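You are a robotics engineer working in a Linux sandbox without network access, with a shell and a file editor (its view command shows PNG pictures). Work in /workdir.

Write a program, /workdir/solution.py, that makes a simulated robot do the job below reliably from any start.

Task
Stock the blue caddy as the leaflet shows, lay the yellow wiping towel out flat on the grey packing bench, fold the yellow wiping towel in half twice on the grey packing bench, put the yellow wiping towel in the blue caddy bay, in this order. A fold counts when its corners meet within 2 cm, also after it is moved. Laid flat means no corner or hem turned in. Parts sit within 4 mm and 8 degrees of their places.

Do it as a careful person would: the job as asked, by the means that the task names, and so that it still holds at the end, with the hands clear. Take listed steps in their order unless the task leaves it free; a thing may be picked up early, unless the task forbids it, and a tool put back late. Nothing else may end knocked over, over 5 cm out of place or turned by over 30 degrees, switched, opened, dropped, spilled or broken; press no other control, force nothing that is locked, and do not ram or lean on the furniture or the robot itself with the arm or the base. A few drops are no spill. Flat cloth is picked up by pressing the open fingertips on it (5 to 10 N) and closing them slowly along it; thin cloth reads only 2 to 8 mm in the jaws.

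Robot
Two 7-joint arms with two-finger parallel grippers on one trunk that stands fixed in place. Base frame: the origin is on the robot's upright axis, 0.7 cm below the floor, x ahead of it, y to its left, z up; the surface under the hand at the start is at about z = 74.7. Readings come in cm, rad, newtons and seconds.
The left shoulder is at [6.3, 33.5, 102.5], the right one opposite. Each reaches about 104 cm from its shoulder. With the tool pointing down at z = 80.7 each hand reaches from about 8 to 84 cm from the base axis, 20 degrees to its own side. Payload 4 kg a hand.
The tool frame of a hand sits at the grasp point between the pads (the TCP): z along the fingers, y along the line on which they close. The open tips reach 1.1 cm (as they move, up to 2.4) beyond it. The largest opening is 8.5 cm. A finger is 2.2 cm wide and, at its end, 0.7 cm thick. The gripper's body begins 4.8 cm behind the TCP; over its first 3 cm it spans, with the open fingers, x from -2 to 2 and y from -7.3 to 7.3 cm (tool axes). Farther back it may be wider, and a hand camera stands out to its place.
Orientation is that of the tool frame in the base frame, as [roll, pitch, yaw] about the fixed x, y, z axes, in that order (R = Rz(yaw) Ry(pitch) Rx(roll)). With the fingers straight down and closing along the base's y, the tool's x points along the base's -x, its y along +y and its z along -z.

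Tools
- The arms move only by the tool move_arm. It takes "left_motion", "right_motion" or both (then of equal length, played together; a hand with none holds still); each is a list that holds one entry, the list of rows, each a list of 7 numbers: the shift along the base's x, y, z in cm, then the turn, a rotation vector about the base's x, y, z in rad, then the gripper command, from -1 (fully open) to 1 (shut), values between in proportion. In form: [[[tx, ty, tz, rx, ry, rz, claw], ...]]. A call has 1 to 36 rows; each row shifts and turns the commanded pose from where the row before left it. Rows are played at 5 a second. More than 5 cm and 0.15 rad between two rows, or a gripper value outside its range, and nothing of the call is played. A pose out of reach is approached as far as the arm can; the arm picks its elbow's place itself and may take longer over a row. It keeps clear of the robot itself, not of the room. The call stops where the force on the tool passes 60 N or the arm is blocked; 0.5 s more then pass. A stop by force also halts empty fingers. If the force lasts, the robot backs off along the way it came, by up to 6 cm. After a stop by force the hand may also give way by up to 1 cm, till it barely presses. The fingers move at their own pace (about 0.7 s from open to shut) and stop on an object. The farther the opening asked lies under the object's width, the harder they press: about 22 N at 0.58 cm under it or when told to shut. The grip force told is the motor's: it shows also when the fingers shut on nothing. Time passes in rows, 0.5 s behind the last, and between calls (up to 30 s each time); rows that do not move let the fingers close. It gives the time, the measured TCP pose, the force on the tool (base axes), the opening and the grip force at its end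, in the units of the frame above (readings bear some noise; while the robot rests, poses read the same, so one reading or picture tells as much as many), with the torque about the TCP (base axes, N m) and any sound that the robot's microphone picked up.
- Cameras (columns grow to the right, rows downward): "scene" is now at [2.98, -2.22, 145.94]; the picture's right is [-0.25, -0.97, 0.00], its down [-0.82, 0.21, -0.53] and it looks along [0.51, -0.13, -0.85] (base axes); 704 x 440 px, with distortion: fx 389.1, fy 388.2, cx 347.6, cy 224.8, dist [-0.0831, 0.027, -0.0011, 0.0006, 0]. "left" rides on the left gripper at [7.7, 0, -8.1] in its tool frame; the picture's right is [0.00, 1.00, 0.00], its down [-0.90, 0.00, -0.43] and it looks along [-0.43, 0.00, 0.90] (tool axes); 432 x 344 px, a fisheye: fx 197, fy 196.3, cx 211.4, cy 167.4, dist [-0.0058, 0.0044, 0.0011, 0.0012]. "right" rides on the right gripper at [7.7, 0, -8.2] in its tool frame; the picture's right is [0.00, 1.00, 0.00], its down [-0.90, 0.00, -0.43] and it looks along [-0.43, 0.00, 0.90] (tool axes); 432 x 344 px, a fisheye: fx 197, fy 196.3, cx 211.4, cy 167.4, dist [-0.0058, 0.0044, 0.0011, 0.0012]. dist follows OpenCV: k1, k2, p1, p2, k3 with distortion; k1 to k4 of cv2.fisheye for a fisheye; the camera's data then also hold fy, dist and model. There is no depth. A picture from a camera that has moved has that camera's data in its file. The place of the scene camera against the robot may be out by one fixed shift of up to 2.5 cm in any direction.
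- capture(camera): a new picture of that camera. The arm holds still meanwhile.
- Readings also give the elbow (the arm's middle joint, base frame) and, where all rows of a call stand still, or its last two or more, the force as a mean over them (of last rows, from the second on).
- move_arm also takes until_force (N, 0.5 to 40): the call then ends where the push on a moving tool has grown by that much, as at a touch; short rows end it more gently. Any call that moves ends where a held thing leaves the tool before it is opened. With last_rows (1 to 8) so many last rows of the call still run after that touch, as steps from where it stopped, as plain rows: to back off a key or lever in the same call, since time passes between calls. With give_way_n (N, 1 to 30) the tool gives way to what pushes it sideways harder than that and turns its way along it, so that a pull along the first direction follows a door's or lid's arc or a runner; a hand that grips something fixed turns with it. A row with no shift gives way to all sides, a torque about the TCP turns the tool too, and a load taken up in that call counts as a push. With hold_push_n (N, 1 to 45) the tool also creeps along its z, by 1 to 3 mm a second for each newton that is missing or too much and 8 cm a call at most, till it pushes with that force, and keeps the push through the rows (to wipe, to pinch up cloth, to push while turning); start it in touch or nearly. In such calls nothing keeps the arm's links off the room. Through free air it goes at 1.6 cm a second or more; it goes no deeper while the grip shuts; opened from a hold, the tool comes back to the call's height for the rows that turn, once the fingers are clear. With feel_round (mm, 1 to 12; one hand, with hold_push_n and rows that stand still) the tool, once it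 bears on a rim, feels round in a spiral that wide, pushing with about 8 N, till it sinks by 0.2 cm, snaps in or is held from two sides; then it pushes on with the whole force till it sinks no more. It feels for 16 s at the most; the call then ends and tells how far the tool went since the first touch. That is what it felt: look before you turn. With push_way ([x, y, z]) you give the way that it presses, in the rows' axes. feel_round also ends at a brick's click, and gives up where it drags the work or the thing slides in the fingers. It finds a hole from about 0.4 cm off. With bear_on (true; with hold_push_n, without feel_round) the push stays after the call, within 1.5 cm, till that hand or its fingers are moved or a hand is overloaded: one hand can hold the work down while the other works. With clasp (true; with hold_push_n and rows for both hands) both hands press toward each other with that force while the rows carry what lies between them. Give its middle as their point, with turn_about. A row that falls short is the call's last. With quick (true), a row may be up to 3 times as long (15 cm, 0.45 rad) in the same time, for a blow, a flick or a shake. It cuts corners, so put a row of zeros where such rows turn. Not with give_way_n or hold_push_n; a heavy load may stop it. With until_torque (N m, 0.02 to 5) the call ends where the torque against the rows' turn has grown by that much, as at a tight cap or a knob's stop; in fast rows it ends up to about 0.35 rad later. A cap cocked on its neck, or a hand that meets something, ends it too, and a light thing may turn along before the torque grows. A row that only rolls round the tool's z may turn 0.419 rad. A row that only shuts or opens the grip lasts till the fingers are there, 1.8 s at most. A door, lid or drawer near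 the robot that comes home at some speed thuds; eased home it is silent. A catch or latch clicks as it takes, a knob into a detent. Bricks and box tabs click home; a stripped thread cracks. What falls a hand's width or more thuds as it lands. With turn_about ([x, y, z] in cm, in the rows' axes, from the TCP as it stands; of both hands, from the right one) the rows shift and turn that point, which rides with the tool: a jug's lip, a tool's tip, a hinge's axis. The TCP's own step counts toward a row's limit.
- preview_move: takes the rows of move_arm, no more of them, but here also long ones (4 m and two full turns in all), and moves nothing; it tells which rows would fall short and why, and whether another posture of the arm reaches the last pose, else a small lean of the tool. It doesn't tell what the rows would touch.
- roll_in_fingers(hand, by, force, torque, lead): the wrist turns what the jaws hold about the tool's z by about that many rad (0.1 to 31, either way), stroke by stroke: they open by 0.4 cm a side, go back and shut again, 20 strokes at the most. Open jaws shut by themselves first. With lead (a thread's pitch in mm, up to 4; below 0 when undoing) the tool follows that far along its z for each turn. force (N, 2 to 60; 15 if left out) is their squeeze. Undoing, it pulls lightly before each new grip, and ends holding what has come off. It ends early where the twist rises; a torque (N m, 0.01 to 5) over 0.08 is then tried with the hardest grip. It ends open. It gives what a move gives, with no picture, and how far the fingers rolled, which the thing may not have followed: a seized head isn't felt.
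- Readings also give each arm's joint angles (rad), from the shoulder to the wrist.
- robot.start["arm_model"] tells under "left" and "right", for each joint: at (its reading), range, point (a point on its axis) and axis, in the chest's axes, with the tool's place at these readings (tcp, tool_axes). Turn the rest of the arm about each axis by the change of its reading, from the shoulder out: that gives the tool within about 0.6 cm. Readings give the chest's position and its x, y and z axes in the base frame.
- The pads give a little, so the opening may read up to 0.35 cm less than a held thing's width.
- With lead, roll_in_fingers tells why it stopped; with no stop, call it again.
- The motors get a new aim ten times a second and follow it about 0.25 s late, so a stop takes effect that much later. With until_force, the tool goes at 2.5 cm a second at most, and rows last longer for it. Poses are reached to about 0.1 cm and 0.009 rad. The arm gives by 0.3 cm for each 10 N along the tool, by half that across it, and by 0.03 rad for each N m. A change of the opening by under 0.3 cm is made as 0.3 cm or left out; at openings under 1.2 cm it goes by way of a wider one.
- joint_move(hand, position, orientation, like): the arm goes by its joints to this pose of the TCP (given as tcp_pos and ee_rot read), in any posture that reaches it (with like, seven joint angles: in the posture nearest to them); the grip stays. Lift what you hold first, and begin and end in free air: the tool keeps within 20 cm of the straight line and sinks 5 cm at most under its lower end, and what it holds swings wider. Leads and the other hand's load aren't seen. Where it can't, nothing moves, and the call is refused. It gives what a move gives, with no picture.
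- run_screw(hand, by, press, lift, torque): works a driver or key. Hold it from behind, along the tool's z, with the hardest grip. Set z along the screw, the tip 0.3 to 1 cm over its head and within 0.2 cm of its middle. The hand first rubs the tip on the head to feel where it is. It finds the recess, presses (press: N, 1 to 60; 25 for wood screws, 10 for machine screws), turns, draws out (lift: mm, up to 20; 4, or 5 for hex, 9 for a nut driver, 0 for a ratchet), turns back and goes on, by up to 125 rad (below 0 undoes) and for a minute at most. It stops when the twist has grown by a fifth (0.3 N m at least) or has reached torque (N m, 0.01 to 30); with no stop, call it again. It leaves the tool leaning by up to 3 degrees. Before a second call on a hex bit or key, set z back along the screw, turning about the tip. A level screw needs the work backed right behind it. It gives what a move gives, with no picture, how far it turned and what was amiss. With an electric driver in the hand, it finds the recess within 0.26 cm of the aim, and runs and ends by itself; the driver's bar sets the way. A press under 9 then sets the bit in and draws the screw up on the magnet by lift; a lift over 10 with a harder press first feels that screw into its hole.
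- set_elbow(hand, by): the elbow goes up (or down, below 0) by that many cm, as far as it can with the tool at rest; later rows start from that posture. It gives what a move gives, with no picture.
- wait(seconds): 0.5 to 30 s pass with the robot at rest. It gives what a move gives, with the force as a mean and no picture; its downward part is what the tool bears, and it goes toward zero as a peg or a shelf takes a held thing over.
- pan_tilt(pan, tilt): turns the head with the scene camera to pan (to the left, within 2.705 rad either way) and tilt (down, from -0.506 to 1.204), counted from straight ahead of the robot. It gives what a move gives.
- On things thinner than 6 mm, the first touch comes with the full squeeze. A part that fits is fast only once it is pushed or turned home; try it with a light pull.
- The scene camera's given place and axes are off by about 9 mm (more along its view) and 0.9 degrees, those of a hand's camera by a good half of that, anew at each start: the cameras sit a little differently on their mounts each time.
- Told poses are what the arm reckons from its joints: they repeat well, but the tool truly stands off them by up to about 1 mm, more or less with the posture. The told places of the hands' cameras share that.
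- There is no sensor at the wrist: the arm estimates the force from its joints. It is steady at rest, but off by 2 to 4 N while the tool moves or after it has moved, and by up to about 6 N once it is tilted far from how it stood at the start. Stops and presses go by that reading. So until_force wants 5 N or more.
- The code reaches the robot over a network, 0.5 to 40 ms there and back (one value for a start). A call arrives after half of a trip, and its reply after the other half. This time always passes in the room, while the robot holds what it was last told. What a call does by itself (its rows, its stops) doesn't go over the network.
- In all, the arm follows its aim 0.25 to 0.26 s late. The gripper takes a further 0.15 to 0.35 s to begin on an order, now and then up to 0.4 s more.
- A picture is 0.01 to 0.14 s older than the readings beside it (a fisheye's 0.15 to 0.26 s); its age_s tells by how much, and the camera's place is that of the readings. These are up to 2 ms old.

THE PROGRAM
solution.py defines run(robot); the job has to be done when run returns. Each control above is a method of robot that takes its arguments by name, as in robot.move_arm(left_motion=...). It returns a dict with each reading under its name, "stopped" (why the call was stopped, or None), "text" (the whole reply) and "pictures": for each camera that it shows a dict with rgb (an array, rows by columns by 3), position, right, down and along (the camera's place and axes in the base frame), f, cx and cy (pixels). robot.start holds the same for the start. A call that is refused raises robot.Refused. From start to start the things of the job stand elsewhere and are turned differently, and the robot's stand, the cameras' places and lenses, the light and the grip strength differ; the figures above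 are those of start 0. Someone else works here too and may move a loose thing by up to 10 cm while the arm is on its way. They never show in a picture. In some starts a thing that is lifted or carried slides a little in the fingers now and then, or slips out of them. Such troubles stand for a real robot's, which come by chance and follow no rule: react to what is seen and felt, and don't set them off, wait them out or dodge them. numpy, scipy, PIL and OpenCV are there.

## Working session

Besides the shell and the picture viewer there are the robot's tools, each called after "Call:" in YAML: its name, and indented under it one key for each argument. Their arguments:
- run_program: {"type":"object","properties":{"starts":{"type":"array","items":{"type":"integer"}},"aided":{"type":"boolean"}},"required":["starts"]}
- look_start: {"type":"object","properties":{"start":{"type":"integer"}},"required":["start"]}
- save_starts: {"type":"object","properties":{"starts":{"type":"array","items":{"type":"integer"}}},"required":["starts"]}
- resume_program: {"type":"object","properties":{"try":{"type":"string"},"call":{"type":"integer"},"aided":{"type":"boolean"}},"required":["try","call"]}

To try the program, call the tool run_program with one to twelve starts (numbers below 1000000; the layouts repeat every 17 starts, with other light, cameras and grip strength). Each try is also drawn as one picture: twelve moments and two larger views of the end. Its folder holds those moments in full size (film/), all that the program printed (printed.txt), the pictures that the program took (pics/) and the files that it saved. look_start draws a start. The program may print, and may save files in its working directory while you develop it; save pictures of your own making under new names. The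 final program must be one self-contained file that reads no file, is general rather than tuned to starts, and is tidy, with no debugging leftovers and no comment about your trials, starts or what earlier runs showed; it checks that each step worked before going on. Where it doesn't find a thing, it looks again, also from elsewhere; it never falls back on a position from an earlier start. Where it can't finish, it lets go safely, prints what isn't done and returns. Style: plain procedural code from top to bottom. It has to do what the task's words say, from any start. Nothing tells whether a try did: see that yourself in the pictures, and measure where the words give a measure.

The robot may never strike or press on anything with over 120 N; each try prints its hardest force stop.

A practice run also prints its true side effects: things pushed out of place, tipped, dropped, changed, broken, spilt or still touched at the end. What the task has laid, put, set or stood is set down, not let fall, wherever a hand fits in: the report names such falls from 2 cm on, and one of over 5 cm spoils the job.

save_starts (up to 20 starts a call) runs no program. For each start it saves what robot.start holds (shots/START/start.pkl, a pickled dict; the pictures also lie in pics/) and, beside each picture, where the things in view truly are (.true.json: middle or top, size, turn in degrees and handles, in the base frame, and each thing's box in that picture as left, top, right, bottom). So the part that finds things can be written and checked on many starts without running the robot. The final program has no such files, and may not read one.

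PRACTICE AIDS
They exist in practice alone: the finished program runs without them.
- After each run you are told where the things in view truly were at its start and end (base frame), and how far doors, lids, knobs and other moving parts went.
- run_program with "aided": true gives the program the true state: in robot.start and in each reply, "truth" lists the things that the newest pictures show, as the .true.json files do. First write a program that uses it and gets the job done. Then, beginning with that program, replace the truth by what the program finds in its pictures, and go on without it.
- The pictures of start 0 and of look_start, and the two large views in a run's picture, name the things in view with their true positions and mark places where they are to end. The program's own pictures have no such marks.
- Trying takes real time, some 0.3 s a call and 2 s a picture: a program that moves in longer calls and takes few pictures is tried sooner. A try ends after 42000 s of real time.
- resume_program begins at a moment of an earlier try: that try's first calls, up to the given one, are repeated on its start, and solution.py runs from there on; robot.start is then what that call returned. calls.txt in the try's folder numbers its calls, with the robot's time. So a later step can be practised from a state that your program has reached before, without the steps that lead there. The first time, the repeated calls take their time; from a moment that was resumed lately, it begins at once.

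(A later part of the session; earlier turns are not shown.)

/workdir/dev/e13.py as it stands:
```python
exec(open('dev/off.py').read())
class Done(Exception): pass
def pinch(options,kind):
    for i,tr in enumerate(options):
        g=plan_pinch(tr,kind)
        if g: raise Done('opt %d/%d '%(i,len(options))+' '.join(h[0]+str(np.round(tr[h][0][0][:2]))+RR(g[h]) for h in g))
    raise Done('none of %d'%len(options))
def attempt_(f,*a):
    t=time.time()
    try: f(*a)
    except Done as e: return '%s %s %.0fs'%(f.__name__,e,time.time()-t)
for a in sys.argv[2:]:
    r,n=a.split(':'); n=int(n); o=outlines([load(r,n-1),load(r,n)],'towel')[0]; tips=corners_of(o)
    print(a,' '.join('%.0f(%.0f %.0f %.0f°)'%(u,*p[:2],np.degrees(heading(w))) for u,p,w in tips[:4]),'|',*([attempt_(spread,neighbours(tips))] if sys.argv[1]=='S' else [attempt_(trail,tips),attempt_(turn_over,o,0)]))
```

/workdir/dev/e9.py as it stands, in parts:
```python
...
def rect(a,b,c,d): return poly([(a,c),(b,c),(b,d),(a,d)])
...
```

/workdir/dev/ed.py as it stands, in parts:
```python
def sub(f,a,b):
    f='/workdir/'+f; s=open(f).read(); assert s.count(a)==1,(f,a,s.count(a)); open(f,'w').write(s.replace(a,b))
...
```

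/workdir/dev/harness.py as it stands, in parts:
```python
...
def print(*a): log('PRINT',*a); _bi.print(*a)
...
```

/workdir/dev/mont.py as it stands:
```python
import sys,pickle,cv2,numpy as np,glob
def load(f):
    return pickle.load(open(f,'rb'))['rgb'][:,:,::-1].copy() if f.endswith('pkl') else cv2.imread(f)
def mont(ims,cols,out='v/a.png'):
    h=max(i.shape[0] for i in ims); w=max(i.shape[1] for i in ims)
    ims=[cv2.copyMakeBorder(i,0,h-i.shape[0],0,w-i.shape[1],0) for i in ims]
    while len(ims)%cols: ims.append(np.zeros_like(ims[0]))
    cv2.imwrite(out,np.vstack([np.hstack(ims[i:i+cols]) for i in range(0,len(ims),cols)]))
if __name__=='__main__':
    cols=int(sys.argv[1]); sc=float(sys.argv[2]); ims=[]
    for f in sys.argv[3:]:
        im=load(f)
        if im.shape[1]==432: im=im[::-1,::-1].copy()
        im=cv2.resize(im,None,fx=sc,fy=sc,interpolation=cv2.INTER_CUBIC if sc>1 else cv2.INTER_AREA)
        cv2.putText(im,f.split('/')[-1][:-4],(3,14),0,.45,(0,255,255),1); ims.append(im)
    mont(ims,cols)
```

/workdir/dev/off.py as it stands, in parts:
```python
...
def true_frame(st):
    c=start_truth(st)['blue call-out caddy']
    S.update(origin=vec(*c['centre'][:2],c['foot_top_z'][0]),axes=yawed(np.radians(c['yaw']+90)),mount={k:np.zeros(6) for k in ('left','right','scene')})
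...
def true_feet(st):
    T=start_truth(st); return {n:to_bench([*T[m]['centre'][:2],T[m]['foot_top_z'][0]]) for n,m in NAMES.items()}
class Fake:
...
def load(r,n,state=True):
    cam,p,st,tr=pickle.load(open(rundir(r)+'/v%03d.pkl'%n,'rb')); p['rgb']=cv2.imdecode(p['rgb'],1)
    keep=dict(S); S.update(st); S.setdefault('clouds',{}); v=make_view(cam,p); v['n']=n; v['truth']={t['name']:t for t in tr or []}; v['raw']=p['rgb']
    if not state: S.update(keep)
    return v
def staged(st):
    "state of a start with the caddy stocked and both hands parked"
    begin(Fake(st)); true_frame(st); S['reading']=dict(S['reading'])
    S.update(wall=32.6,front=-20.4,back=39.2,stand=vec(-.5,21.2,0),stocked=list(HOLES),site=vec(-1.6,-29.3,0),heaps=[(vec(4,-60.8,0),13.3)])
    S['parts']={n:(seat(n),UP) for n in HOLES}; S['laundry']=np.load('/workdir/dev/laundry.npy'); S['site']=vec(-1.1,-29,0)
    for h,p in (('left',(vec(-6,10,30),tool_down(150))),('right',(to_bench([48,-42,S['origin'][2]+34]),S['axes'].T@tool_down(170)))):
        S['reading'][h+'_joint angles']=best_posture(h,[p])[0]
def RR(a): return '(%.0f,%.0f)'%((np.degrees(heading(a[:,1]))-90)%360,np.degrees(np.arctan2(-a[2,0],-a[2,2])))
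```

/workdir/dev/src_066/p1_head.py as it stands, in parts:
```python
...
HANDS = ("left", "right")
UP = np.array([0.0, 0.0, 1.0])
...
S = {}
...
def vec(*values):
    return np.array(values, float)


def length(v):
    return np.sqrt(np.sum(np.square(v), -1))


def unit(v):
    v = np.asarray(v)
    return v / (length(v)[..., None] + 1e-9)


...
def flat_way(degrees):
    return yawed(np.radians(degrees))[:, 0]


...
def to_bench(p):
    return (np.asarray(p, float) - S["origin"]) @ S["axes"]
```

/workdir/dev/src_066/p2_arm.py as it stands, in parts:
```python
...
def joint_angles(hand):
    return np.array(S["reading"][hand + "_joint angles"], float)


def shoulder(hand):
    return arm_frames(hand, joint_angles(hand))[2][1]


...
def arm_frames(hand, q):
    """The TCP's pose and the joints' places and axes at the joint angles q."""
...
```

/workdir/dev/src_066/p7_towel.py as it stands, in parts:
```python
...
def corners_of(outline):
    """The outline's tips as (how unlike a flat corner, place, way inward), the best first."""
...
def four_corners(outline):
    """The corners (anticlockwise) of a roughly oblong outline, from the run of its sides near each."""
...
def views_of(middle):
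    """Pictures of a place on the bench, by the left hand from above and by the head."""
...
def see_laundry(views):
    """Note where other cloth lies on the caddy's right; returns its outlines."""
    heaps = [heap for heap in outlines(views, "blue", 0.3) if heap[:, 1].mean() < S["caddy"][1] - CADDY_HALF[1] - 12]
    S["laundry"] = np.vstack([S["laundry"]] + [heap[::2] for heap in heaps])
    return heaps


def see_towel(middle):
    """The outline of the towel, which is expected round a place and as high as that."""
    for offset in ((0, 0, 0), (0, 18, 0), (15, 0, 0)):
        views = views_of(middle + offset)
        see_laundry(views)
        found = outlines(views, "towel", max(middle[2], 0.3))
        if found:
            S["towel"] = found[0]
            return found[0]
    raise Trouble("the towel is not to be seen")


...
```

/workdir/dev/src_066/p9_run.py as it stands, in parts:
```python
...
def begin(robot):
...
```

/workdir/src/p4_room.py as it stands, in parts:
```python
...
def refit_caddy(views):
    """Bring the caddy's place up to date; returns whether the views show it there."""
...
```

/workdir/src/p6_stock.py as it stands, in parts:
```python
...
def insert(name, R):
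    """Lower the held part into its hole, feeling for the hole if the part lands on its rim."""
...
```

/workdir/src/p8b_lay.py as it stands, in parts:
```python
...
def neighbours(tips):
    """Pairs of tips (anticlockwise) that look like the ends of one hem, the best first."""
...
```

View /workdir/v/a.png

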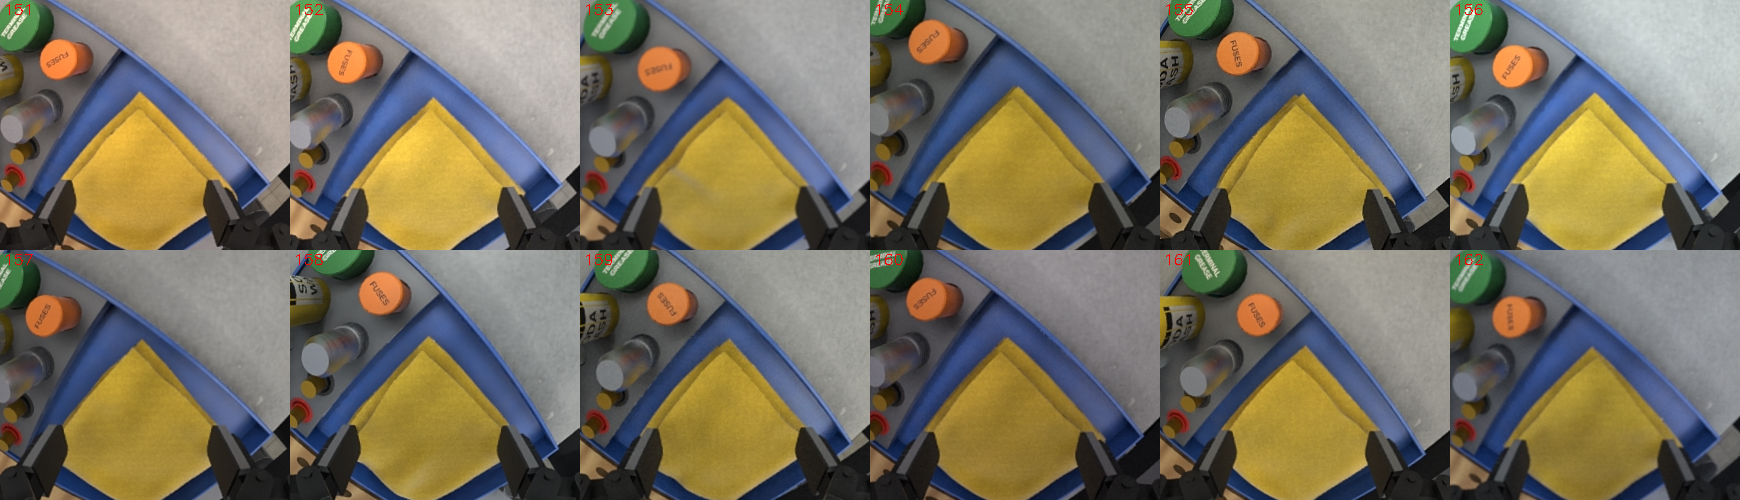

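```bash
cd /workdir; python3 - <<'E'
import sys,glob,cv2,numpy as np,json
sys.path.insert(0,'/workdir/dev')
fs=sorted(glob.glob('/workdir/runs/066_start156/pics/*scene.png'))
print(list(json.load(open(fs[3][:-3]+'json')).keys()))
for f in fs:
    im=cv2.imread(f).astype(float)+1; b=(im[...,0]/im.sum(-1)>.45)&(im[...,0]>50); b[:,300:]=0; b[:250]=0; b[330:]=0
    y,x=np.nonzero(b)
    if len(x)>50: print(f[-13:-10],len(x),'%.1f %.1f'%(np.percentile(x,2),np.percentile(x,98)),end=' | ')
E
sed -n 200,251p src/p4_room.py
```

```text
['position', 'right', 'down', 'along', 'f', 'cx', 'cy', 'fy', 'dist', 'model', 'age_s']
000 73 174.4 193.6 | 001 74 174.5 194.0 | 026 72 175.0 193.6 | 029 1313 243.0 298.0 | 068 1315 243.0 298.0 | 079 1314 243.0 298.0 | 093 1315 243.0 298.0 | 104 1313 243.0 298.0 | 120 1316 243.0 298.0 | 129 1310 243.0 298.0 | 144 1313 243.0 298.0 | 155 1310 243.0 298.0 | 168 1315 243.0 298.0 | 178 1315 243.0 298.0 | 192 1318 243.0 298.0 | 200 1313 243.0 298.0 | 216 1311 243.0 298.0 | 224 1312 243.0 298.0 | 238 1320 243.0 298.0 | 245 1312 243.0 298.0 | 258 1313 243.0 298.0 | 271 1313 243.0 298.0 | 281 1316 243.0 298.0 | 285 1314 243.0 298.0 | 290 1313 243.0 298.0 | 307 1313 243.0 298.0 | 324 1311 243.0 298.0 | 351 1313 243.0 298.0 | 381 1419 240.0 298.0 | 403 1417 240.0 298.0 | 425 1419 240.0 298.0 | 450 475 239.0 293.0 | 470 481 239.0 292.4 | 

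def aim_head():
    """Turn the head to the caddy and the bench on its right, and fit its camera's place to the caddy."""
    way = to_base(vec(0, -16, 0)) - look("scene")["told_position"]
    command("pan_tilt", pan=float(heading(way)), tilt=float(min(np.arctan2(-way[2], length(way[:2])), 1.2)))
    command("wait", seconds=0.5)
    view = look("scene")
    place, _ = match_plan([view], S["caddy"], 8, 2.5, 0.3, [S["caddy"][2]], caddy_plan)
    S["mount"]["scene"][:3] += view["told_axes"] @ S["axes"] @ ((S["caddy"] - place) * [1, 1, 0])
    return calibrate([view], 1e-4, 1.0, (5, 4, 3, 2, 1.5)) > 0.4


def bench_line(views, axis, places, span):
    """The first of the lines across an axis of the bench top that shows as an edge."""
    points = grid(places, np.linspace(*span, 40), [0.0])[:, :, 0]
    points = points[..., [axis, 1 - axis, 2]]
    total = count = 0
    for view in views:
        pixels, normals = project_edges(view, points, np.eye(3)[1 - axis])
        seen = in_sight(view, pixels) & unhidden(view, points.reshape(-1, 3)).reshape(pixels.shape[:2])
        total, count = total + (seen * edge_strength(view, pixels, normals)).sum(1), count + seen.sum(1)
    score = total / (count + 20)
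    first = np.argmax(score >= 0.7 * score.max())
    return places[first + score[first:first + 8].argmax()]


def measure_bench(views):
    """Find the stand, the bench's front edge, the wall along its left edge and the leaflet's foot."""
    S["stand"], _ = match_plan(views, (5, 15), 25, STAND_TOP, 0.3, np.radians(np.arange(-30, 31, 2)), stand_plan)
    S["wall"] = bench_line(views, 1, S["stand"][1] + STAND_HALF[1] + np.arange(1, 25, 0.1), (-15, 35)) + WALL_GAP
    S["front"] = bench_line(views, 0, -CADDY_HALF[0] - np.arange(2, 11, 0.1), (-25, 25))
    S["back"] = bench_line(views, 0, CADDY_HALF[0] + np.arange(12, 45, 0.1), (-8, 25)) - 0.8


def refit_caddy(views):
    """Bring the caddy's place up to date; returns whether the views show it there."""
    for reaches in ((3, 2, 1.5), (6, 4, 3, 2, 1.5)):
        place, cache = S["caddy"], {}
        if len(reaches) > 3:
            yaws = place[2] + np.radians(np.arange(-30, 31, 1.5))
            place, _ = match_plan(views, place, 15, 2.5, 0.4, yaws, caddy_plan)
        change, _, matched = fit_edges(views, lambda x, view: caddy_edges(view, place + x, cache),
                                       (0.5, 0.5, 0.02), reaches)
        if matched > 0.5:
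            S["caddy"] = place + change
            for name in S["stocked"]:
                S["parts"][name] = seat(name), UP
            return True
    return False
```

```bash
cd /workdir; python3 - <<'E'
import sys,glob,cv2,numpy as np
sys.path.insert(0,'/workdir/dev')
from mont import mont
fs=[f for f in sorted(glob.glob('/workdir/runs/066_start156/pics/*.png')) if 345<=int(f.split('/')[-1][:3])<=381]
ims=[]
for f in fs:
    im=cv2.imread(f)
    if 'scene' in f: im=cv2.resize(im[160:372,200:466],(432,344))
    cv2.putText(im,f.split('/')[-1],(3,14),0,.5,(0,0,255),1); ims.append(im)
mont(ims,3)
E
sed -n 318,350p runs/066_start156/calls.txt | tr '\n' ';'; grep -n "def room_distance" -A32 src/p4_room.py
```

```text
318 628.5 s capture;319 634.1 s move_arm;320 636.9 s move_arm;321 640.6 s move_arm;322 640.6 s capture;323 642.6 s move_arm;324 646.1 s move_arm;325 649.8 s move_arm;326 653.0 s move_arm;327 660.1 s move_arm;328 662.8 s move_arm;329 663.8 s move_arm;330 671.5 s move_arm;331 675.4 s move_arm;332 682.8 s move_arm;333 684.5 s move_arm;334 686.2 s move_arm;335 689.0 s move_arm;336 691.4 s move_arm;337 693.9 s move_arm;338 694.8 s move_arm;339 697.6 s move_arm;340 699.3 s move_arm;341 700.0 s move_arm;342 702.1 s move_arm;343 713.4 s joint_move;344 713.4 s capture;345 716.6 s move_arm;346 716.6 s capture;347 718.5 s move_arm;348 723.5 s move_arm;349 731.6 s joint_move;350 731.6 s capture;51:def room_distance(points, without=None):
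52-    """Distance of points from everything known but the towel; large ones are cut off."""
53-    x, y, z = np.moveaxis(points, -1, 0)
54-    nearest = np.minimum.reduce([beyond(z, S["front"] - x), S["wall"] - y, beyond(S["back"] - x, z - LEAFLET_HEIGHT)]
55-                                + [length(points - middle) - radius for middle, radius in S["heaps"]])
56-    low = z < TALLEST + 7
57-    nearest[low] = np.minimum(nearest[low], loose_distance(points[low], without))
58-    return nearest
59-
60-
61-def unhidden(view, points, without=None, first=0.5):
62-    """Whether nothing known stands between the camera and each point."""
63-    rays = unit(camera_pose(view)[0] - points)
64-    return loose_distance(points[:, None] + rays[:, None] * np.arange(first, 20, 0.5)[:, None], without).min(1) > 0.1
65-
66-
67-def match_plan(views, middle, half, height, cell, yaws, plan):
68-    """Where a flat pattern lies within half of middle: (x, y, yaw) and a score up to 1.
69-
70-    plan(x, y) gives, for each colour, weights over the pattern's own axes.
71-    """
72-    steps = np.arange(-half - 22, half + 22.01, cell)
73-    ground = grid(middle[0] + steps, middle[1] + steps, [height])[:, :, 0]
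74-    patch = np.arange(-22, 22.01, cell)
75-    patch = grid(patch, patch, [0])[:, :, 0]
76-    maps = {}
77-    for colour in plan(patch[..., 0], patch[..., 1]):
78-        agreed, count = colour_at(views, ground, colour)
79-        maps[colour] = ((2 * agreed - 1) * (count > 0)).astype(np.float32)
80-    best = None, -np.inf
81-    for yaw in yaws:
82-        local = own_axes(patch, (0, 0, yaw))
83-        weights = plan(local[..., 0], local[..., 1])
```

View /workdir/v/a.png

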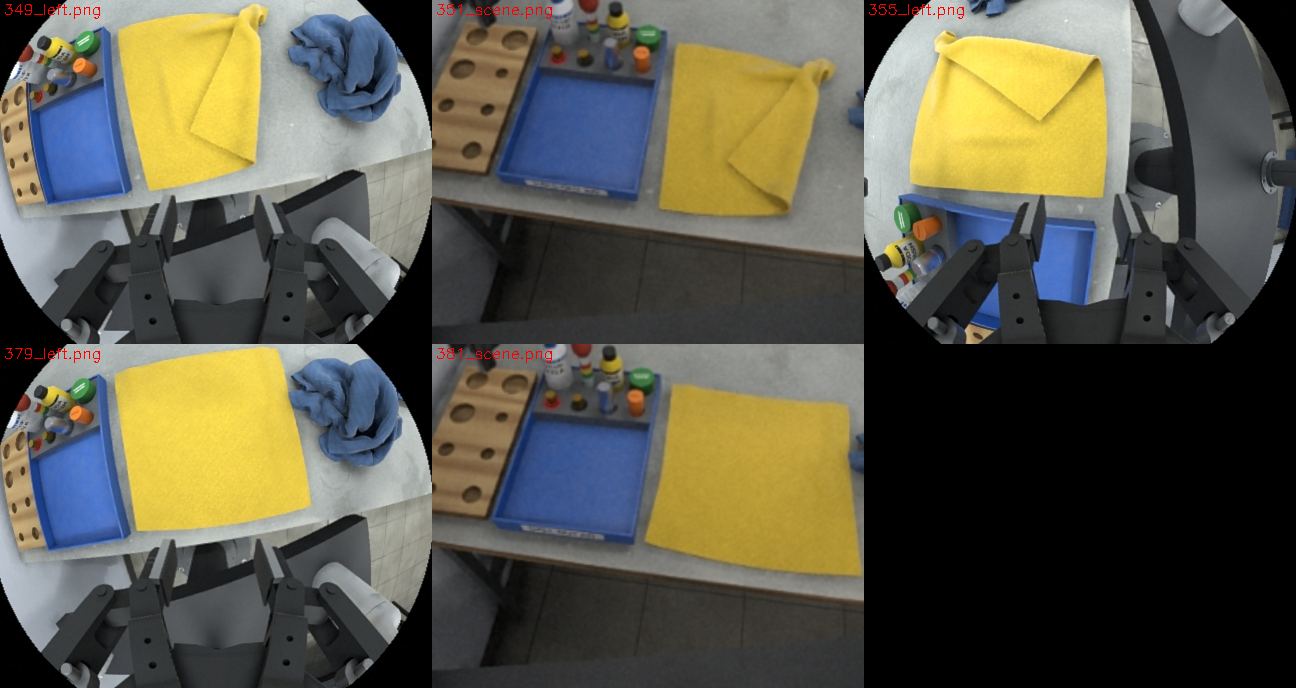

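```bash
cd /workdir; cat > dev/e38.py <<'E'
# how steady is refit_caddy on the views of see_towel
exec(open('/workdir/dev/off.py').read())
import re
for d in sorted(glob.glob('/workdir/runs/063*')):
    out=[]
    for l in open(d+'/log.txt'):
        m=re.match(r'TW see (\d+)',l)
        if m:
            n=int(m[1]); r=os.path.basename(d); vs=[load(r,n-1),load(r,n)]; c=S['caddy'].copy(); t=time.process_time(); ok=refit_caddy(vs)
            T=vs[1]['truth']['blue call-out caddy']; e=length((S['caddy']-to_bench(T['centre']))[:2])
            out.append(('%.2f'%e if ok else 'no')+('*' if time.process_time()-t>1 else ''))
    print(d[-3:],' '.join(out))
E
python3 dev/e38.py; python3 - <<'E'
exec(open('/workdir/dev/off.py').read())
T=start_truth(30)
for k,v in T.items(): print(k,v['centre'],v['yaw'])
begin(Fake(30)); true_frame(30)
print({h:shoulder(h) for h in HANDS},true_feet(30))
E
ls shots/30/pics
```

```text
138 0.07 0.10 0.09 0.09 0.08 0.08 0.09 0.09 0.07 0.14 0.08
140 0.17 0.23 0.15 0.25 0.23 0.22 0.26 0.15 0.19 0.13
141 0.06 0.06 0.00 0.03 0.04 0.03 0.02 0.02 0.12 0.01 0.03 0.02 0.04 0.06 0.03 0.02 0.03 0.02 0.01 0.01 0.02 0.05 0.07 0.06 0.07 0.05
142 0.10 0.09 0.12 0.12 0.12 0.08 0.09 0.12 0.10
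143 0.11 0.15 0.11 0.15 0.15 0.15 0.14 0.13 0.09
144 0.11 0.12 0.03 0.01 0.04 0.10 0.11 0.14 0.14 0.09 0.06 0.08 0.11 0.10 0.09 0.09 0.06 0.08 0.07 0.08
145 0.14 0.10 0.09 0.13 0.10 0.11 0.10 0.08 0.06 0.05 0.06 0.05 0.05
146 0.22 0.21 0.21 0.21 0.26 0.20 0.16 0.19 0.23 0.20 0.32 0.23 0.16 0.25 0.20 0.22 0.25 0.22 0.23 0.21 0.24 0.22 0.23 0.23 0.18 0.23 0.26 0.15 0.23 0.21 0.27 0.18 0.05 0.06 0.06
147 0.07 0.03 0.06 0.07 0.08 0.07 0.08 0.08 0.03 0.16 0.12 0.10 0.10
148 0.10 0.07 0.07 0.10 0.09 0.07 0.06 0.14 0.06 0.05 0.09 0.07 0.09
149 
150 0.12 0.15 0.14 0.15 0.15 0.15 0.14 0.11 0.16 0.12
soda wash bottle [96.1, -5.8, 80.2] -30.0
top-up water bottle [108.2, -8.5, 81.2] 10.0
terminal grease tub [87.0, 13.5, 77.6] -123.0
bulb hydrometer [82.8, 7.2, 82.1] -123.0
spare fuse tube [80.3, 17.9, 78.3] -123.0
plus post adapter [65.5, 21.2, 76.8] 120.0
minus post adapter [72.0, 28.2, 76.8] 151.0
terminal brush [69.5, 16.0, 79.2] -123.0
000_left.json
000_left.png
000_left.true.json
000_right.json
000_right.png
000_right.true.json
000_scene.json
000_scene.png
000_scene.true.jsonTraceback (most recent call last):
  File "<stdin>", line 3, in <module>
KeyError: 'yaw'
```

View /workdir/runs/063_start149/film.png

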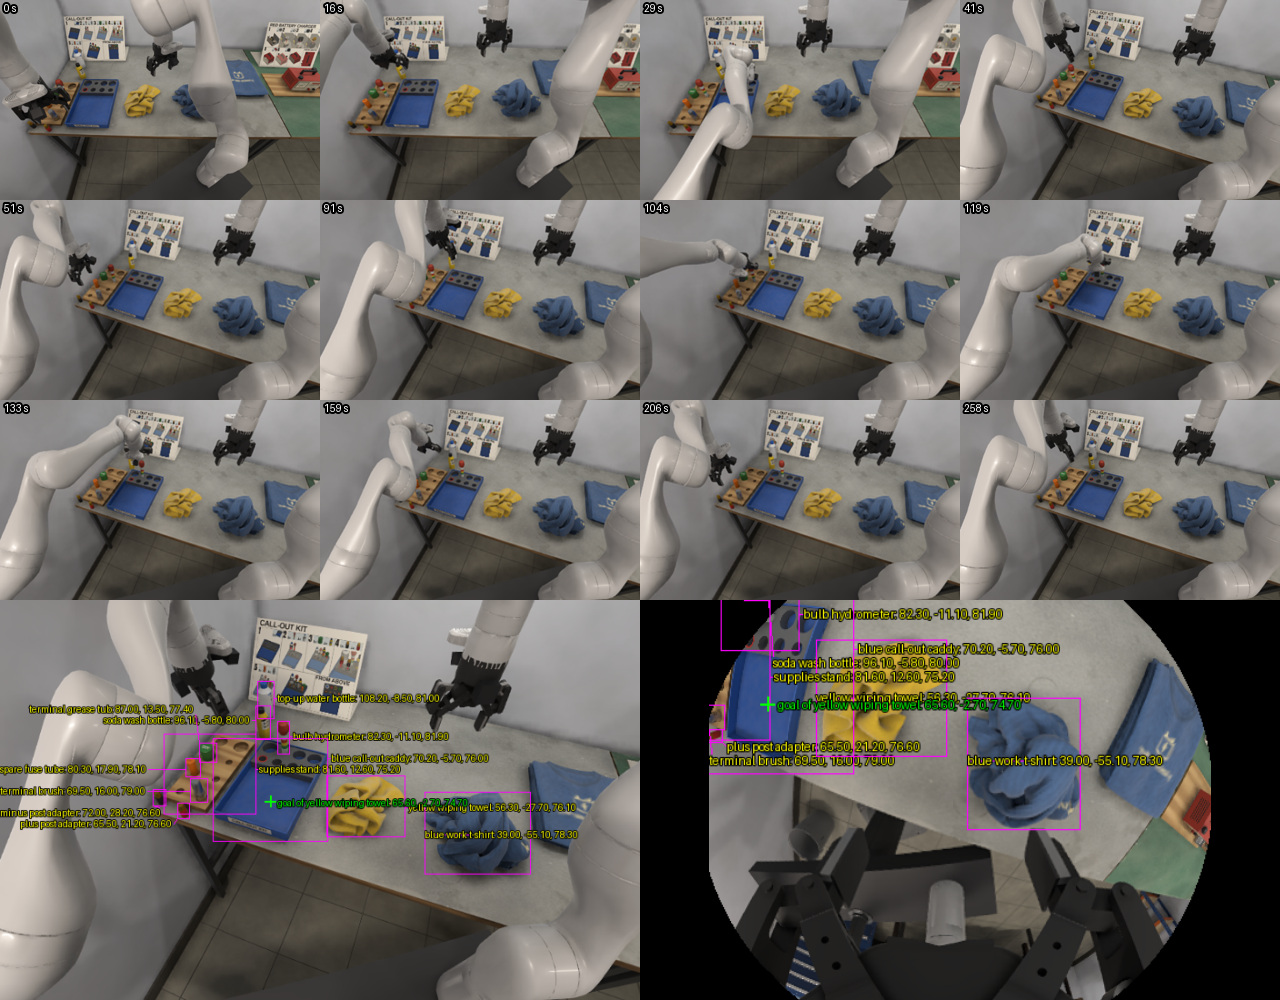

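```bash
cd /workdir; python3 - <<'E'
exec(open('/workdir/dev/ed.py').read())
sub('src/p7_towel.py','''        views = views_of(middle + offset)
        see_laundry(views)
''','''        views = views_of(middle + offset)
        refit_caddy(views)
        see_laundry(views)
''')
E
python3 - <<'E'
exec(open('/workdir/dev/off.py').read())
from scipy.optimize import least_squares
begin(Fake(30)); true_frame(30)
F=true_feet(30)
print({h:shoulder(h) for h in HANDS},F['water bottle'],F['soda bottle'])
for h in HANDS:
    m=S['arms'][h]; print(h,m['range'].T, length(np.diff(m['point'],axis=0)))
    for n,z in (('water bottle',12.8),('soda bottle',10.7)):
        g=F[n]+z*UP; lo,hi=m['range'].T
        r=least_squares(lambda q:arm_frames(h,q)[0]-g,np.clip(joint_angles(h),lo+.01,hi-.01),bounds=(lo,hi))
        print(h,n,'short by',length(r.fun),r.x,length(g-shoulder(h)))
import collections
for s in sorted(int(x) for x in os.listdir('/workdir/shots') if x.isdigit()):
    if s%17==13: print(s,start_truth(s).get('top-up water bottle',{}).get('centre'),end=' ')
E
```

```text
{'left': array([-75.18,  -2.06,  28.09]), 'right': array([-39.1 , -58.38,  28.09])} [33.39 18.35  0.  ] [21.78 14.02  0.  ]
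left [[-3.05 -2.2  -3.05  0.03 -3.05 -2.04 -3.05]
 [ 3.05  2.2   3.05  2.53  3.05  2.04  3.05]] [12.85 21.05 21.05 20.85 10.6  16.75]
left water bottle short by 6.833148054679303 [ 0.42  1.7   1.67  0.03  0.52 -0.01  2.04] 111.52676352268627
left soda bottle short by 1.7671465325527602e-12 [ 0.38  1.38  0.05  0.68  0.74 -0.2   2.23] 99.80540868134393
right [[-3.05 -2.2  -3.05  0.03 -3.05 -2.04 -3.05]
 [ 3.05  2.2   3.05  2.53  3.05  2.04  3.05]] [12.85 21.04 21.05 20.85 10.6  16.75]
right water bottle short by 1.695366352160369 [ 0.27  1.7   1.65  0.03  2.01 -0.01  0.3 ] 106.66310680780181
right soda bottle short by 1.3245690874404112e-05 [-0.02  1.41 -0.92  0.81  1.75  0.28 -0.29] 96.18193401519157
13 [72.7, 68.5, 80.4] 30 [108.2, -8.5, 81.2] 47 [108.2, -8.5, 81.5] 64 [108.2, -8.5, 81.2] 81 [108.2, -8.5, 81.5] 98 [72.7, 68.5, 80.0] 
```

```bash
cd /workdir; cat dev/e23.py; cat dev/e9.py; timeout 250 python3 dev/e23.py 30 2>&1 | tail -12 | cut -c1-400; timeout 250 python3 dev/e9.py 30 2>&1 | tail -8 | cut -c1-400
```

```text
# offline planning of the stocking on saved starts
exec(open('/workdir/dev/off.py').read())
ims=[]
for st in map(int,sys.argv[1:]):
    staged(st); S['stocked']=[]; S['heaps']=[]; S['parts']={n:(f,UP) for n,f in true_feet(st).items()}; out=[]; t=time.time()
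    im=np.full((400,560,3),255,'u1'); k=8.5; P=lambda p:(int((p[0]+24)*k),int((34-p[1])*k))
    cv2.rectangle(im,P((-16,28.4)),P((15,14)),(100,150,200),1); cv2.rectangle(im,P((-16.5,11.1)),P((16.5,-11)),(200,0,0),1)
    cols=dict(zip(HOLES,[(0,0,255),(255,0,0),(0,160,0),(0,200,200),(0,0,0),(200,0,200),(0,128,255),(128,128,128)])); worst=9
    for n in HOLES:
        cv2.circle(im,P(S['parts'][n][0]),int(part_shape(n)[1].max()*k),cols[n],2); s=''
        for _ in range(3):
            try: hold,end,poses=plan_transfer(n,[(seat(n),UP)]+free_places(n))
            except NoWay: s+='NONE'; break
            feet=np.array([p+R@hold[0] for p,R in poses[2:-2]]); s+='%.0f/%d'%(feet[:,2].max(),len(feet))
            for f in feet: cv2.circle(im,P(f),int(f[2]/2),cols[n],1)
            fine=[q for a,b in zip(poses[2:-3],poses[3:-2]) for q in between(a,b,.5)]; c=hand_cloud(hold[2])
            core=hold[0]+np.linspace(part_shape(n)[1][1],part_height(n)-2,8)[:,None]*hold[1]
            worst=min(worst,min(min(room_distance(p+c@R.T,n).min(),room_distance(p+core@R.T,n).min()-part_shape(n)[1][1]) for p,R in fine))
            S['parts'][n]=end
            if over_insert(end[0]): break
            s+='>'
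        S['parts'][n]=seat(n),UP; out.append(s)
    print(st,*out,'room %.1f'%worst,'%.0fs'%(time.time()-t),flush=True); ims.append(im)
mont(ims[:6],3)
exec(open('dev/e13.py').read().split('for a in')[0])
def poly(c):
    p=np.c_[np.array(c+c[:1],float),np.zeros(len(c)+1)]; al=np.r_[0,np.cumsum(length(np.diff(p,axis=0)))]
    return np.transpose([np.interp(np.arange(0,al[-1],CELL),al,k) for k in p.T])
def rect(a,b,c,d): return poly([(a,c),(b,c),(b,d),(a,d)])
for st in map(int,sys.argv[1:]):
    staged(st); S.update(tip=.6,b1=.2,skew=10,f=6,over=.9,side=.3,wz=2.5,pat=5,deep=3.4,stip=1)
    r=[attempt_(fold_first,rect(-17.5,16,-45.8,-12.3)),attempt_(fold_second,rect(-17.7,15.9,-38,-21.5)),attempt_(stow,rect(0,16.5,-38,-21.5)),attempt_(unfold,rect(0,16.5,-38,-21.5),0),attempt_(unfold,rect(-14,2.5,-8.5,8),-90)]
    print(st,*[x.split()[2].split('/')[0] if 'opt' in x else 'NONE' for x in r],end='; ',flush=True)
30 6/12 NONE 6/22 NONE 6/21 6/22 6/22 6/19 room 1.1 62s
           ~~~~~~~~~~~~~~~~~~~~^^^^^^^^
  File "scipy/spatial/transform/_rotation.pyx", line 1159, in scipy.spatial.transform._rotation.Rotation.from_matrix
    u, s, vh = gufunc(a, signature=signature)
               ~~~~~~^^^^^^^^^^^^^^^^^^^^^^^^
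    raise LinAlgError("SVD did not converge")
numpy.linalg.LinAlgError: SVD did not converge
```

```bash
cd /workdir; sed -n '1,/^for a in/p' dev/e13.py | cut -c1-220; timeout 250 python3 dev/e9.py 30 2>&1 | grep -A1 "File" | head -24 | cut -c1-160; sed -n 1,135p src/p6_stock.py
```

```text
exec(open('dev/off.py').read())
class Done(Exception): pass
def pinch(options,kind):
    for i,tr in enumerate(options):
        g=plan_pinch(tr,kind)
        if g: raise Done('opt %d/%d '%(i,len(options))+' '.join(h[0]+str(np.round(tr[h][0][0][:2]))+RR(g[h]) for h in g))
    raise Done('none of %d'%len(options))
def attempt_(f,*a):
    t=time.time()
    try: f(*a)
    except Done as e: return '%s %s %.0fs'%(f.__name__,e,time.time()-t)
for a in sys.argv[2:]:
  File "/workdir/dev/e9.py", line 8, in <module>
    r=[attempt_(fold_first,rect(-17.5,16,-45.8,-12.3)),attempt_(fold_second,rect(-17.7,15.9,-38,-21.5)),attempt_(stow,rect(0,16.5,-38,-21.5)),attempt_(unfold,re
--
  File "<string>", line 10, in attempt_
  File "/workdir/build.py", line 2143, in fold_first
    tracks = pinch([tracks for _, tracks in sorted(options, key=lambda option: option[0])], AT_MIDDLE)
  File "<string>", line 5, in pinch
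  File "/workdir/build.py", line 1766, in plan_pinch
    balls = follow(hand, tracks[hand], kind, grip)
  File "/workdir/build.py", line 1748, in follow
    q, ease = best_posture(hand, poses)
--
  File "/workdir/build.py", line 359, in best_posture
    best = max(best, (q, path_ease(hand, q, poses)), key=lambda option: option[1])
--
  File "/workdir/build.py", line 344, in path_ease
    for p, R in between(start, end, 6.0, 0.25):
--
  File "/workdir/build.py", line 335, in between
    shift, rotation = end[0] - start[0], turn_of(end[1] @ start[1].T)
--
  File "/workdir/build.py", line 111, in turn_of
    return Rotation.from_matrix(matrix).as_rotvec()
--
# -------------------------------------------------- planning a part's carry
# A place is a part's foot and axis.  A hold is the same in tool axes, and the
# part's width between the jaws.

# For each part: the height above its foot that the fingertips keep clear of, and its width above that.
GRIPS = {
    "hydrometer": (10.6, 3.6), "water bottle": (8.0, 4.8), "grease tub": (3.6, 4.4), "soda bottle": (6.0, 3.9),
    "minus adapter": (3.2, 1.7), "plus adapter": (3.2, 1.7), "fuse tube": (4.2, 2.6), "brush": (5.6, 2.7),
}
GRIP_GAP, RELEASE_GAP, ARRIVAL = 1.6, 1.0, 5.0
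MAP_CORNER, MAP_CELL = np.array([-28.0, -22.0, 0.0]), 0.5


def stands(place):
    return place[1][2] > 0.95


def side_hold(name, lean, aside=0.0, height=None):
    """A hold by the sides, at a height or else near the top."""
    (lowest, width), (z, r, _, _), R = GRIPS[name], part_shape(name), tool_down(0, lean)
    if height is None:
        height = lowest + PAD * (abs(R[0, 2]) + abs(R[2, 2]))
    else:
        width = 2 * np.interp(height + vec(-1.5, 0, 1.5), z[1:-1], r[1:-1]).max()
    return vec(0, 0, tip_reach(width) - PAD) - vec(aside, 0, height) @ R, UP @ R, width


def possible_holds(name):
    """Holds on a part, each with a small penalty.  One that has fallen over may be taken anywhere, also by its ends."""
    height = part_height(name)
    if stands(S["parts"][name]):
        holds = [(0.004 * abs(lean - 8), side_hold(name, lean)) for lean in range(-48, 73, 8)]
    else:
        holds = [(0.4 * abs(aside) + 0.1 * (at == PAD), side_hold(name, lean, aside, at)) for lean, aside, at in
                 itertools.product(range(-180, 180, 10), (0.0, 0.4, -0.4, 0.8, -0.8), (None, height / 2, PAD))]
        holds += [(0.3 - 0.2 * depth, (vec(0, -sign * height / 2, tip_reach(height) - depth), vec(0, sign, 0), height))
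                  for sign, depth in itertools.product((1, -1), (0.2, 0.6, 1.1)) if height + GRIP_GAP < WIDEST]
    return [(penalty, hold) for penalty, hold in holds
            if part_distance(hand_cloud(hold[2] + GRIP_GAP), name, *hold[:2]).min() > 0.3]


def holding_pose(hold, place, like, lift=0.0):
    """The tool pose, turned much like an orientation, at which a held part is at or above a place."""
    R = shortest_turn(like @ hold[1], place[1]) @ like
    return place[0] - R @ hold[0] + lift * UP, R


def roomy_poses(name, hold, place, gap):
    """Poses from above in which the hand, opened by gap, has room round a part, each with a merit up to 1."""
    outer, inner = shortest_turn(UP, place[1]), shortest_turn(hold[1], UP)
    ways = [outer @ yawed(heading(place[1]) + spin) @ inner for spin in np.arange(24) * np.pi / 12]
    poses = [holding_pose(hold, place, R) for R in ways if R[2, 2] < -0.25 and abs(R[2, 1]) < 0.4]
    cloud = hand_cloud(hold[2] + gap)
    room = room_distance(np.reshape([p + cloud @ R.T for p, R in poses], (-1, len(cloud), 3)), name)
    merits = np.min(room / np.clip(1.0 - 0.15 * cloud[:, 2], 0.7, 2.0), 1)
    return [(min(merit, 1.0) - 0.5 * abs(R[2, 1]), (p, R)) for merit, (p, R) in zip(merits, poses) if merit > 0.3]


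def skylines(name):
    """Two maps of the bench: the heights that clear everything but a part narrowly, and well.

    The crumpled towel is taken to be anywhere on the caddy's right.
    """
    space = MAP_CORNER + grid(*[np.arange(0, size, MAP_CELL) for size in (74, 58, CLEAR_HEIGHT)])
    ground = np.where(space[..., 1] < S["caddy"][1] - CADDY_HALF[1] - 2, 7.0, CADDY_FLOOR)
    near = np.minimum(room_distance(space, name), space[..., 2] - ground) < vec(0.6, 1.3)[:, None, None, None]
    return np.max(space[..., 2] * near, -1) + MAP_CELL / 2 + 99 * near[..., -1]


def carry_path(name, hold, grip, release, maps):
    """Tool poses from above the grip to above the release, on a low way round what stands between; or None."""
    z, r = part_shape(name)[:2]
    skin = np.vstack([np.c_[np.interp(h, z[1:-1], r[1:-1]) * circle(8), [h] * 8] for h in np.linspace(-0.7, z[-1], 7)])
    cloud = np.vstack([hold[0] + skin @ shortest_turn(UP, hold[1]).T, hand_cloud(hold[2])])
    first, last = [(p * [1, 1, 0], R) for p, R in (grip, release)]
    best, detours = (np.inf, None), [0 * UP] + [(8, 16)[k % 2] * flat_way(22.5 * k) for k in range(16)]
    for out, back in itertools.product(detours, repeat=2):
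        corners = first, (first[0] + out, first[1]), (last[0] + back, last[1]), last
        way = [first] + [step for a, b in zip(corners, corners[1:]) if a[1] is not b[1] or length(a[0] - b[0]) > 0
                         for step in between(a, b, 1.8)]
        points, inner = np.array([p + cloud @ R.T for p, R in way]), np.zeros((len(way), 1), int)
        inner[2:-2] = 1
        cells = np.clip(np.rint((points - MAP_CORNER)[..., :2] / MAP_CELL).astype(int), 0, np.add(maps.shape[1:], -1))
        needed = np.max(maps[inner, cells[..., 0], cells[..., 1]] - points[..., 2], 1)
        heights = maximum_filter1d(np.r_[grip[0][2] + 2, needed[1:-1], release[0][2] + ARRIVAL], 3)
        part = points[:, :len(skin)]
        by_edge = (part[..., 0].min(1) < S["front"] + 3) | (part[..., 1].max(1) > S["wall"] - 5)
        risk = np.sum((heights + part[..., 2].min(1)) ** 2 + 15 + 150 * by_edge)
        if risk < best[0] and heights.max() < 40:
            best = risk, [(p + height * UP, R) for (p, R), height in zip(way, heights)]
    return best[1]


def above(p, R):
    return vec(p[0], p[1], CLEAR_HEIGHT), R


def plan_transfer(name, ends):
    """How to take a part, which may be held already, to the first of some places that will do.

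    Returns the hold, that place, and the tool poses from above the grip to above the release.
    """
    held, maps = S["hold"] is not None, skylines(name)
    starts = [(0.0, S["hold"], [(1.0, pose("left"))])] if held else [
        (penalty, hold, roomy_poses(name, hold, S["parts"][name], GRIP_GAP)) for penalty, hold in possible_holds(name)]
    for end in ends:
        choices, chances = [], {}
        for penalty, hold, grips in starts:
            releases = roomy_poses(name, hold, end, RELEASE_GAP) if grips else []
            for (a, grip), (b, release) in itertools.product(grips, releases):
                turning = 0.06 * angle_between(grip[1], release[1]) + 0.03 * angle_between(grip[1], tool_down(150))
                choices.append((penalty + turning - min(a, b) - 0.4 * (a + b), hold, grip, release))
        for _, hold, grip, release in sorted(choices, key=lambda choice: choice[0]):
            keys = [(k, *R.round(2).flat) for k, (_, R) in enumerate((grip, release))]
            for key, stop in zip(keys, (grip, release)):
                if held and stop is grip:
                    chances.setdefault(key, 30)
                elif key not in chances and chances.get(keys[0], 1) > 0:
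                    chances[key] = 3 if best_posture("left", [above(*stop), stop])[1] > 1 else 0
            if all(chances.get(key, 0) > 0 for key in keys):
                carry = carry_path(name, hold, grip, release, maps) or []
                poses = [above(*grip), grip] + carry + [release, above(*release)]
                if carry and (path_ease("left", joint_angles("left"), poses[2:]) > 0 if held
                              else best_posture("left", poses)[1] > 0.5):
                    return hold, end, poses
                chances.update({key: chances[key] - 1 for key in keys})
    raise NoWay(f"the {name} cannot be reached or has no room round it")


def free_places(name):
    """Places with room for a part, in the caddy's bay and on the bench behind it: first standing, then lying."""
    spots = on_caddy([(-4, -2, CADDY_FLOOR), (-8, -2, CADDY_FLOOR), (-4, 3, CADDY_FLOOR), (26, -6, 0)])
    spots = spots[room_distance(spots + 7 * UP, name) > 6]
    axis, radius = yawed(S["caddy"][2]) @ vec(0, -1, 0), part_shape(name)[1].max()
    return ([(spot, UP) for spot in spots]
```

```bash
cd /workdir; python3 - <<'E' 2>&1 | tail -12 | cut -c1-300
import sys; sys.argv=['x']
exec(open('dev/e9.py').read())
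staged(30)
o=rect(-17.5,16,-45.8,-12.3); print(four_corners(o))
import warnings; warnings.simplefilter('error')
import traceback
try: attempt_(fold_first,o)
except Exception as e:
    tb=e.__traceback__
    while tb.tb_next:
        tb=tb.tb_next
        if tb.tb_frame.f_code.co_name=='follow':
            L=tb.tb_frame.f_locals; print([bool(np.isfinite(R).all()) for p,R in L['poses']]); p,R=L['poses'][-3]; print(repr(unit(np.cross(UP, R[:, 1])) * np.arctan2(R[2, 1], length(R[:2, 1]))),R[2,1])
    print(repr(e))
E
```

```text
[[-17.5 -45.8   0. ]
 [ 16.  -45.8   0. ]
 [ 16.  -12.3   0. ]
 [-17.5 -12.3   0. ]]
[False, False, False, False, False, False, False, False, False, False, False, False, False]
array([nan, nan, nan]) nan
RuntimeWarning('invalid value encountered in det')
```

```bash
cd /workdir; sed -i "s/S\['reading'\]\[h+'_joint angles'\]=best_posture(h,\[p\])\[0\]/S['reading'][h+'_joint angles']=best_posture(h,[tip_pose(h,*p)])[0]/" dev/off.py; cat > dev/e39.py <<'E'
# towel feasibility at a stand
import sys; A=sys.argv[1:]; sys.argv=['x']
exec(open('dev/e9.py').read())
for st in map(int,A):
    staged(st); o=rect(-17.5,16,-45.8,-12.3)
    for a in ((fold_first,o),(fold_second,rect(-17.7,15.9,-38,-21.5)),(stow,rect(0,16.5,-38,-21.5)),(spread,neighbours(corners_of(o))),(trail,[(0,vec(-10,-24,0),flat_way(-30))]),(trail,[(0,vec(9.5,-37.5,0),flat_way(135))])): print(attempt_(*a),flush=True)
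    tips=corners_of(o)
    for pr in neighbours(tips): print([np.round(t[1][:2]) for t in pr],attempt_(spread,[pr]),flush=True)
E
timeout 550 python3 dev/e39.py 30 2>&1 | tail -12 | cut -c1-200
```

```text
fold_first opt 0/12 l[-16. -29.](270,-8) r[ 14. -29.](270,-0) 1s
fold_second opt 0/1 l[-12. -24.](270,8) r[-12. -36.](90,8) 1s
stow none of 3 0s
spread opt 0/8 l[ 15. -18.](282,-40) r[ 15. -40.](90,-0) 8s
trail opt 0/6 r[ -7. -29.](270,-0) 0s
trail opt 0/6 r[  8. -32.](90,-0) 0s
[array([ 16., -46.]), array([ 16., -12.])] spread opt 0/2 l[ 15. -18.](282,-40) r[ 15. -40.](90,-0) 8s
[array([-18., -46.]), array([ 16., -46.])] spread opt 3/4 l[-12. -44.](90,-16) r[ 10. -44.](90,-0) 33s
[array([-17., -12.]), array([-18., -46.])] spread opt 0/2 l[-16. -18.](270,-8) r[-16. -40.](90,-0) 1s
[array([-18., -46.]), array([ 16., -46.])] spread opt 3/4 l[-12. -44.](90,-16) r[ 10. -44.](90,-0) 31s
[array([ 16., -46.]), array([ 16., -12.])] spread opt 0/2 l[ 15. -18.](282,-40) r[ 15. -40.](90,-0) 7s
[array([ 16., -12.]), array([-17., -12.])] spread opt 0/4 r[ 10. -14.](90,-8) l[-12. -14.](90,-0) 0s
```

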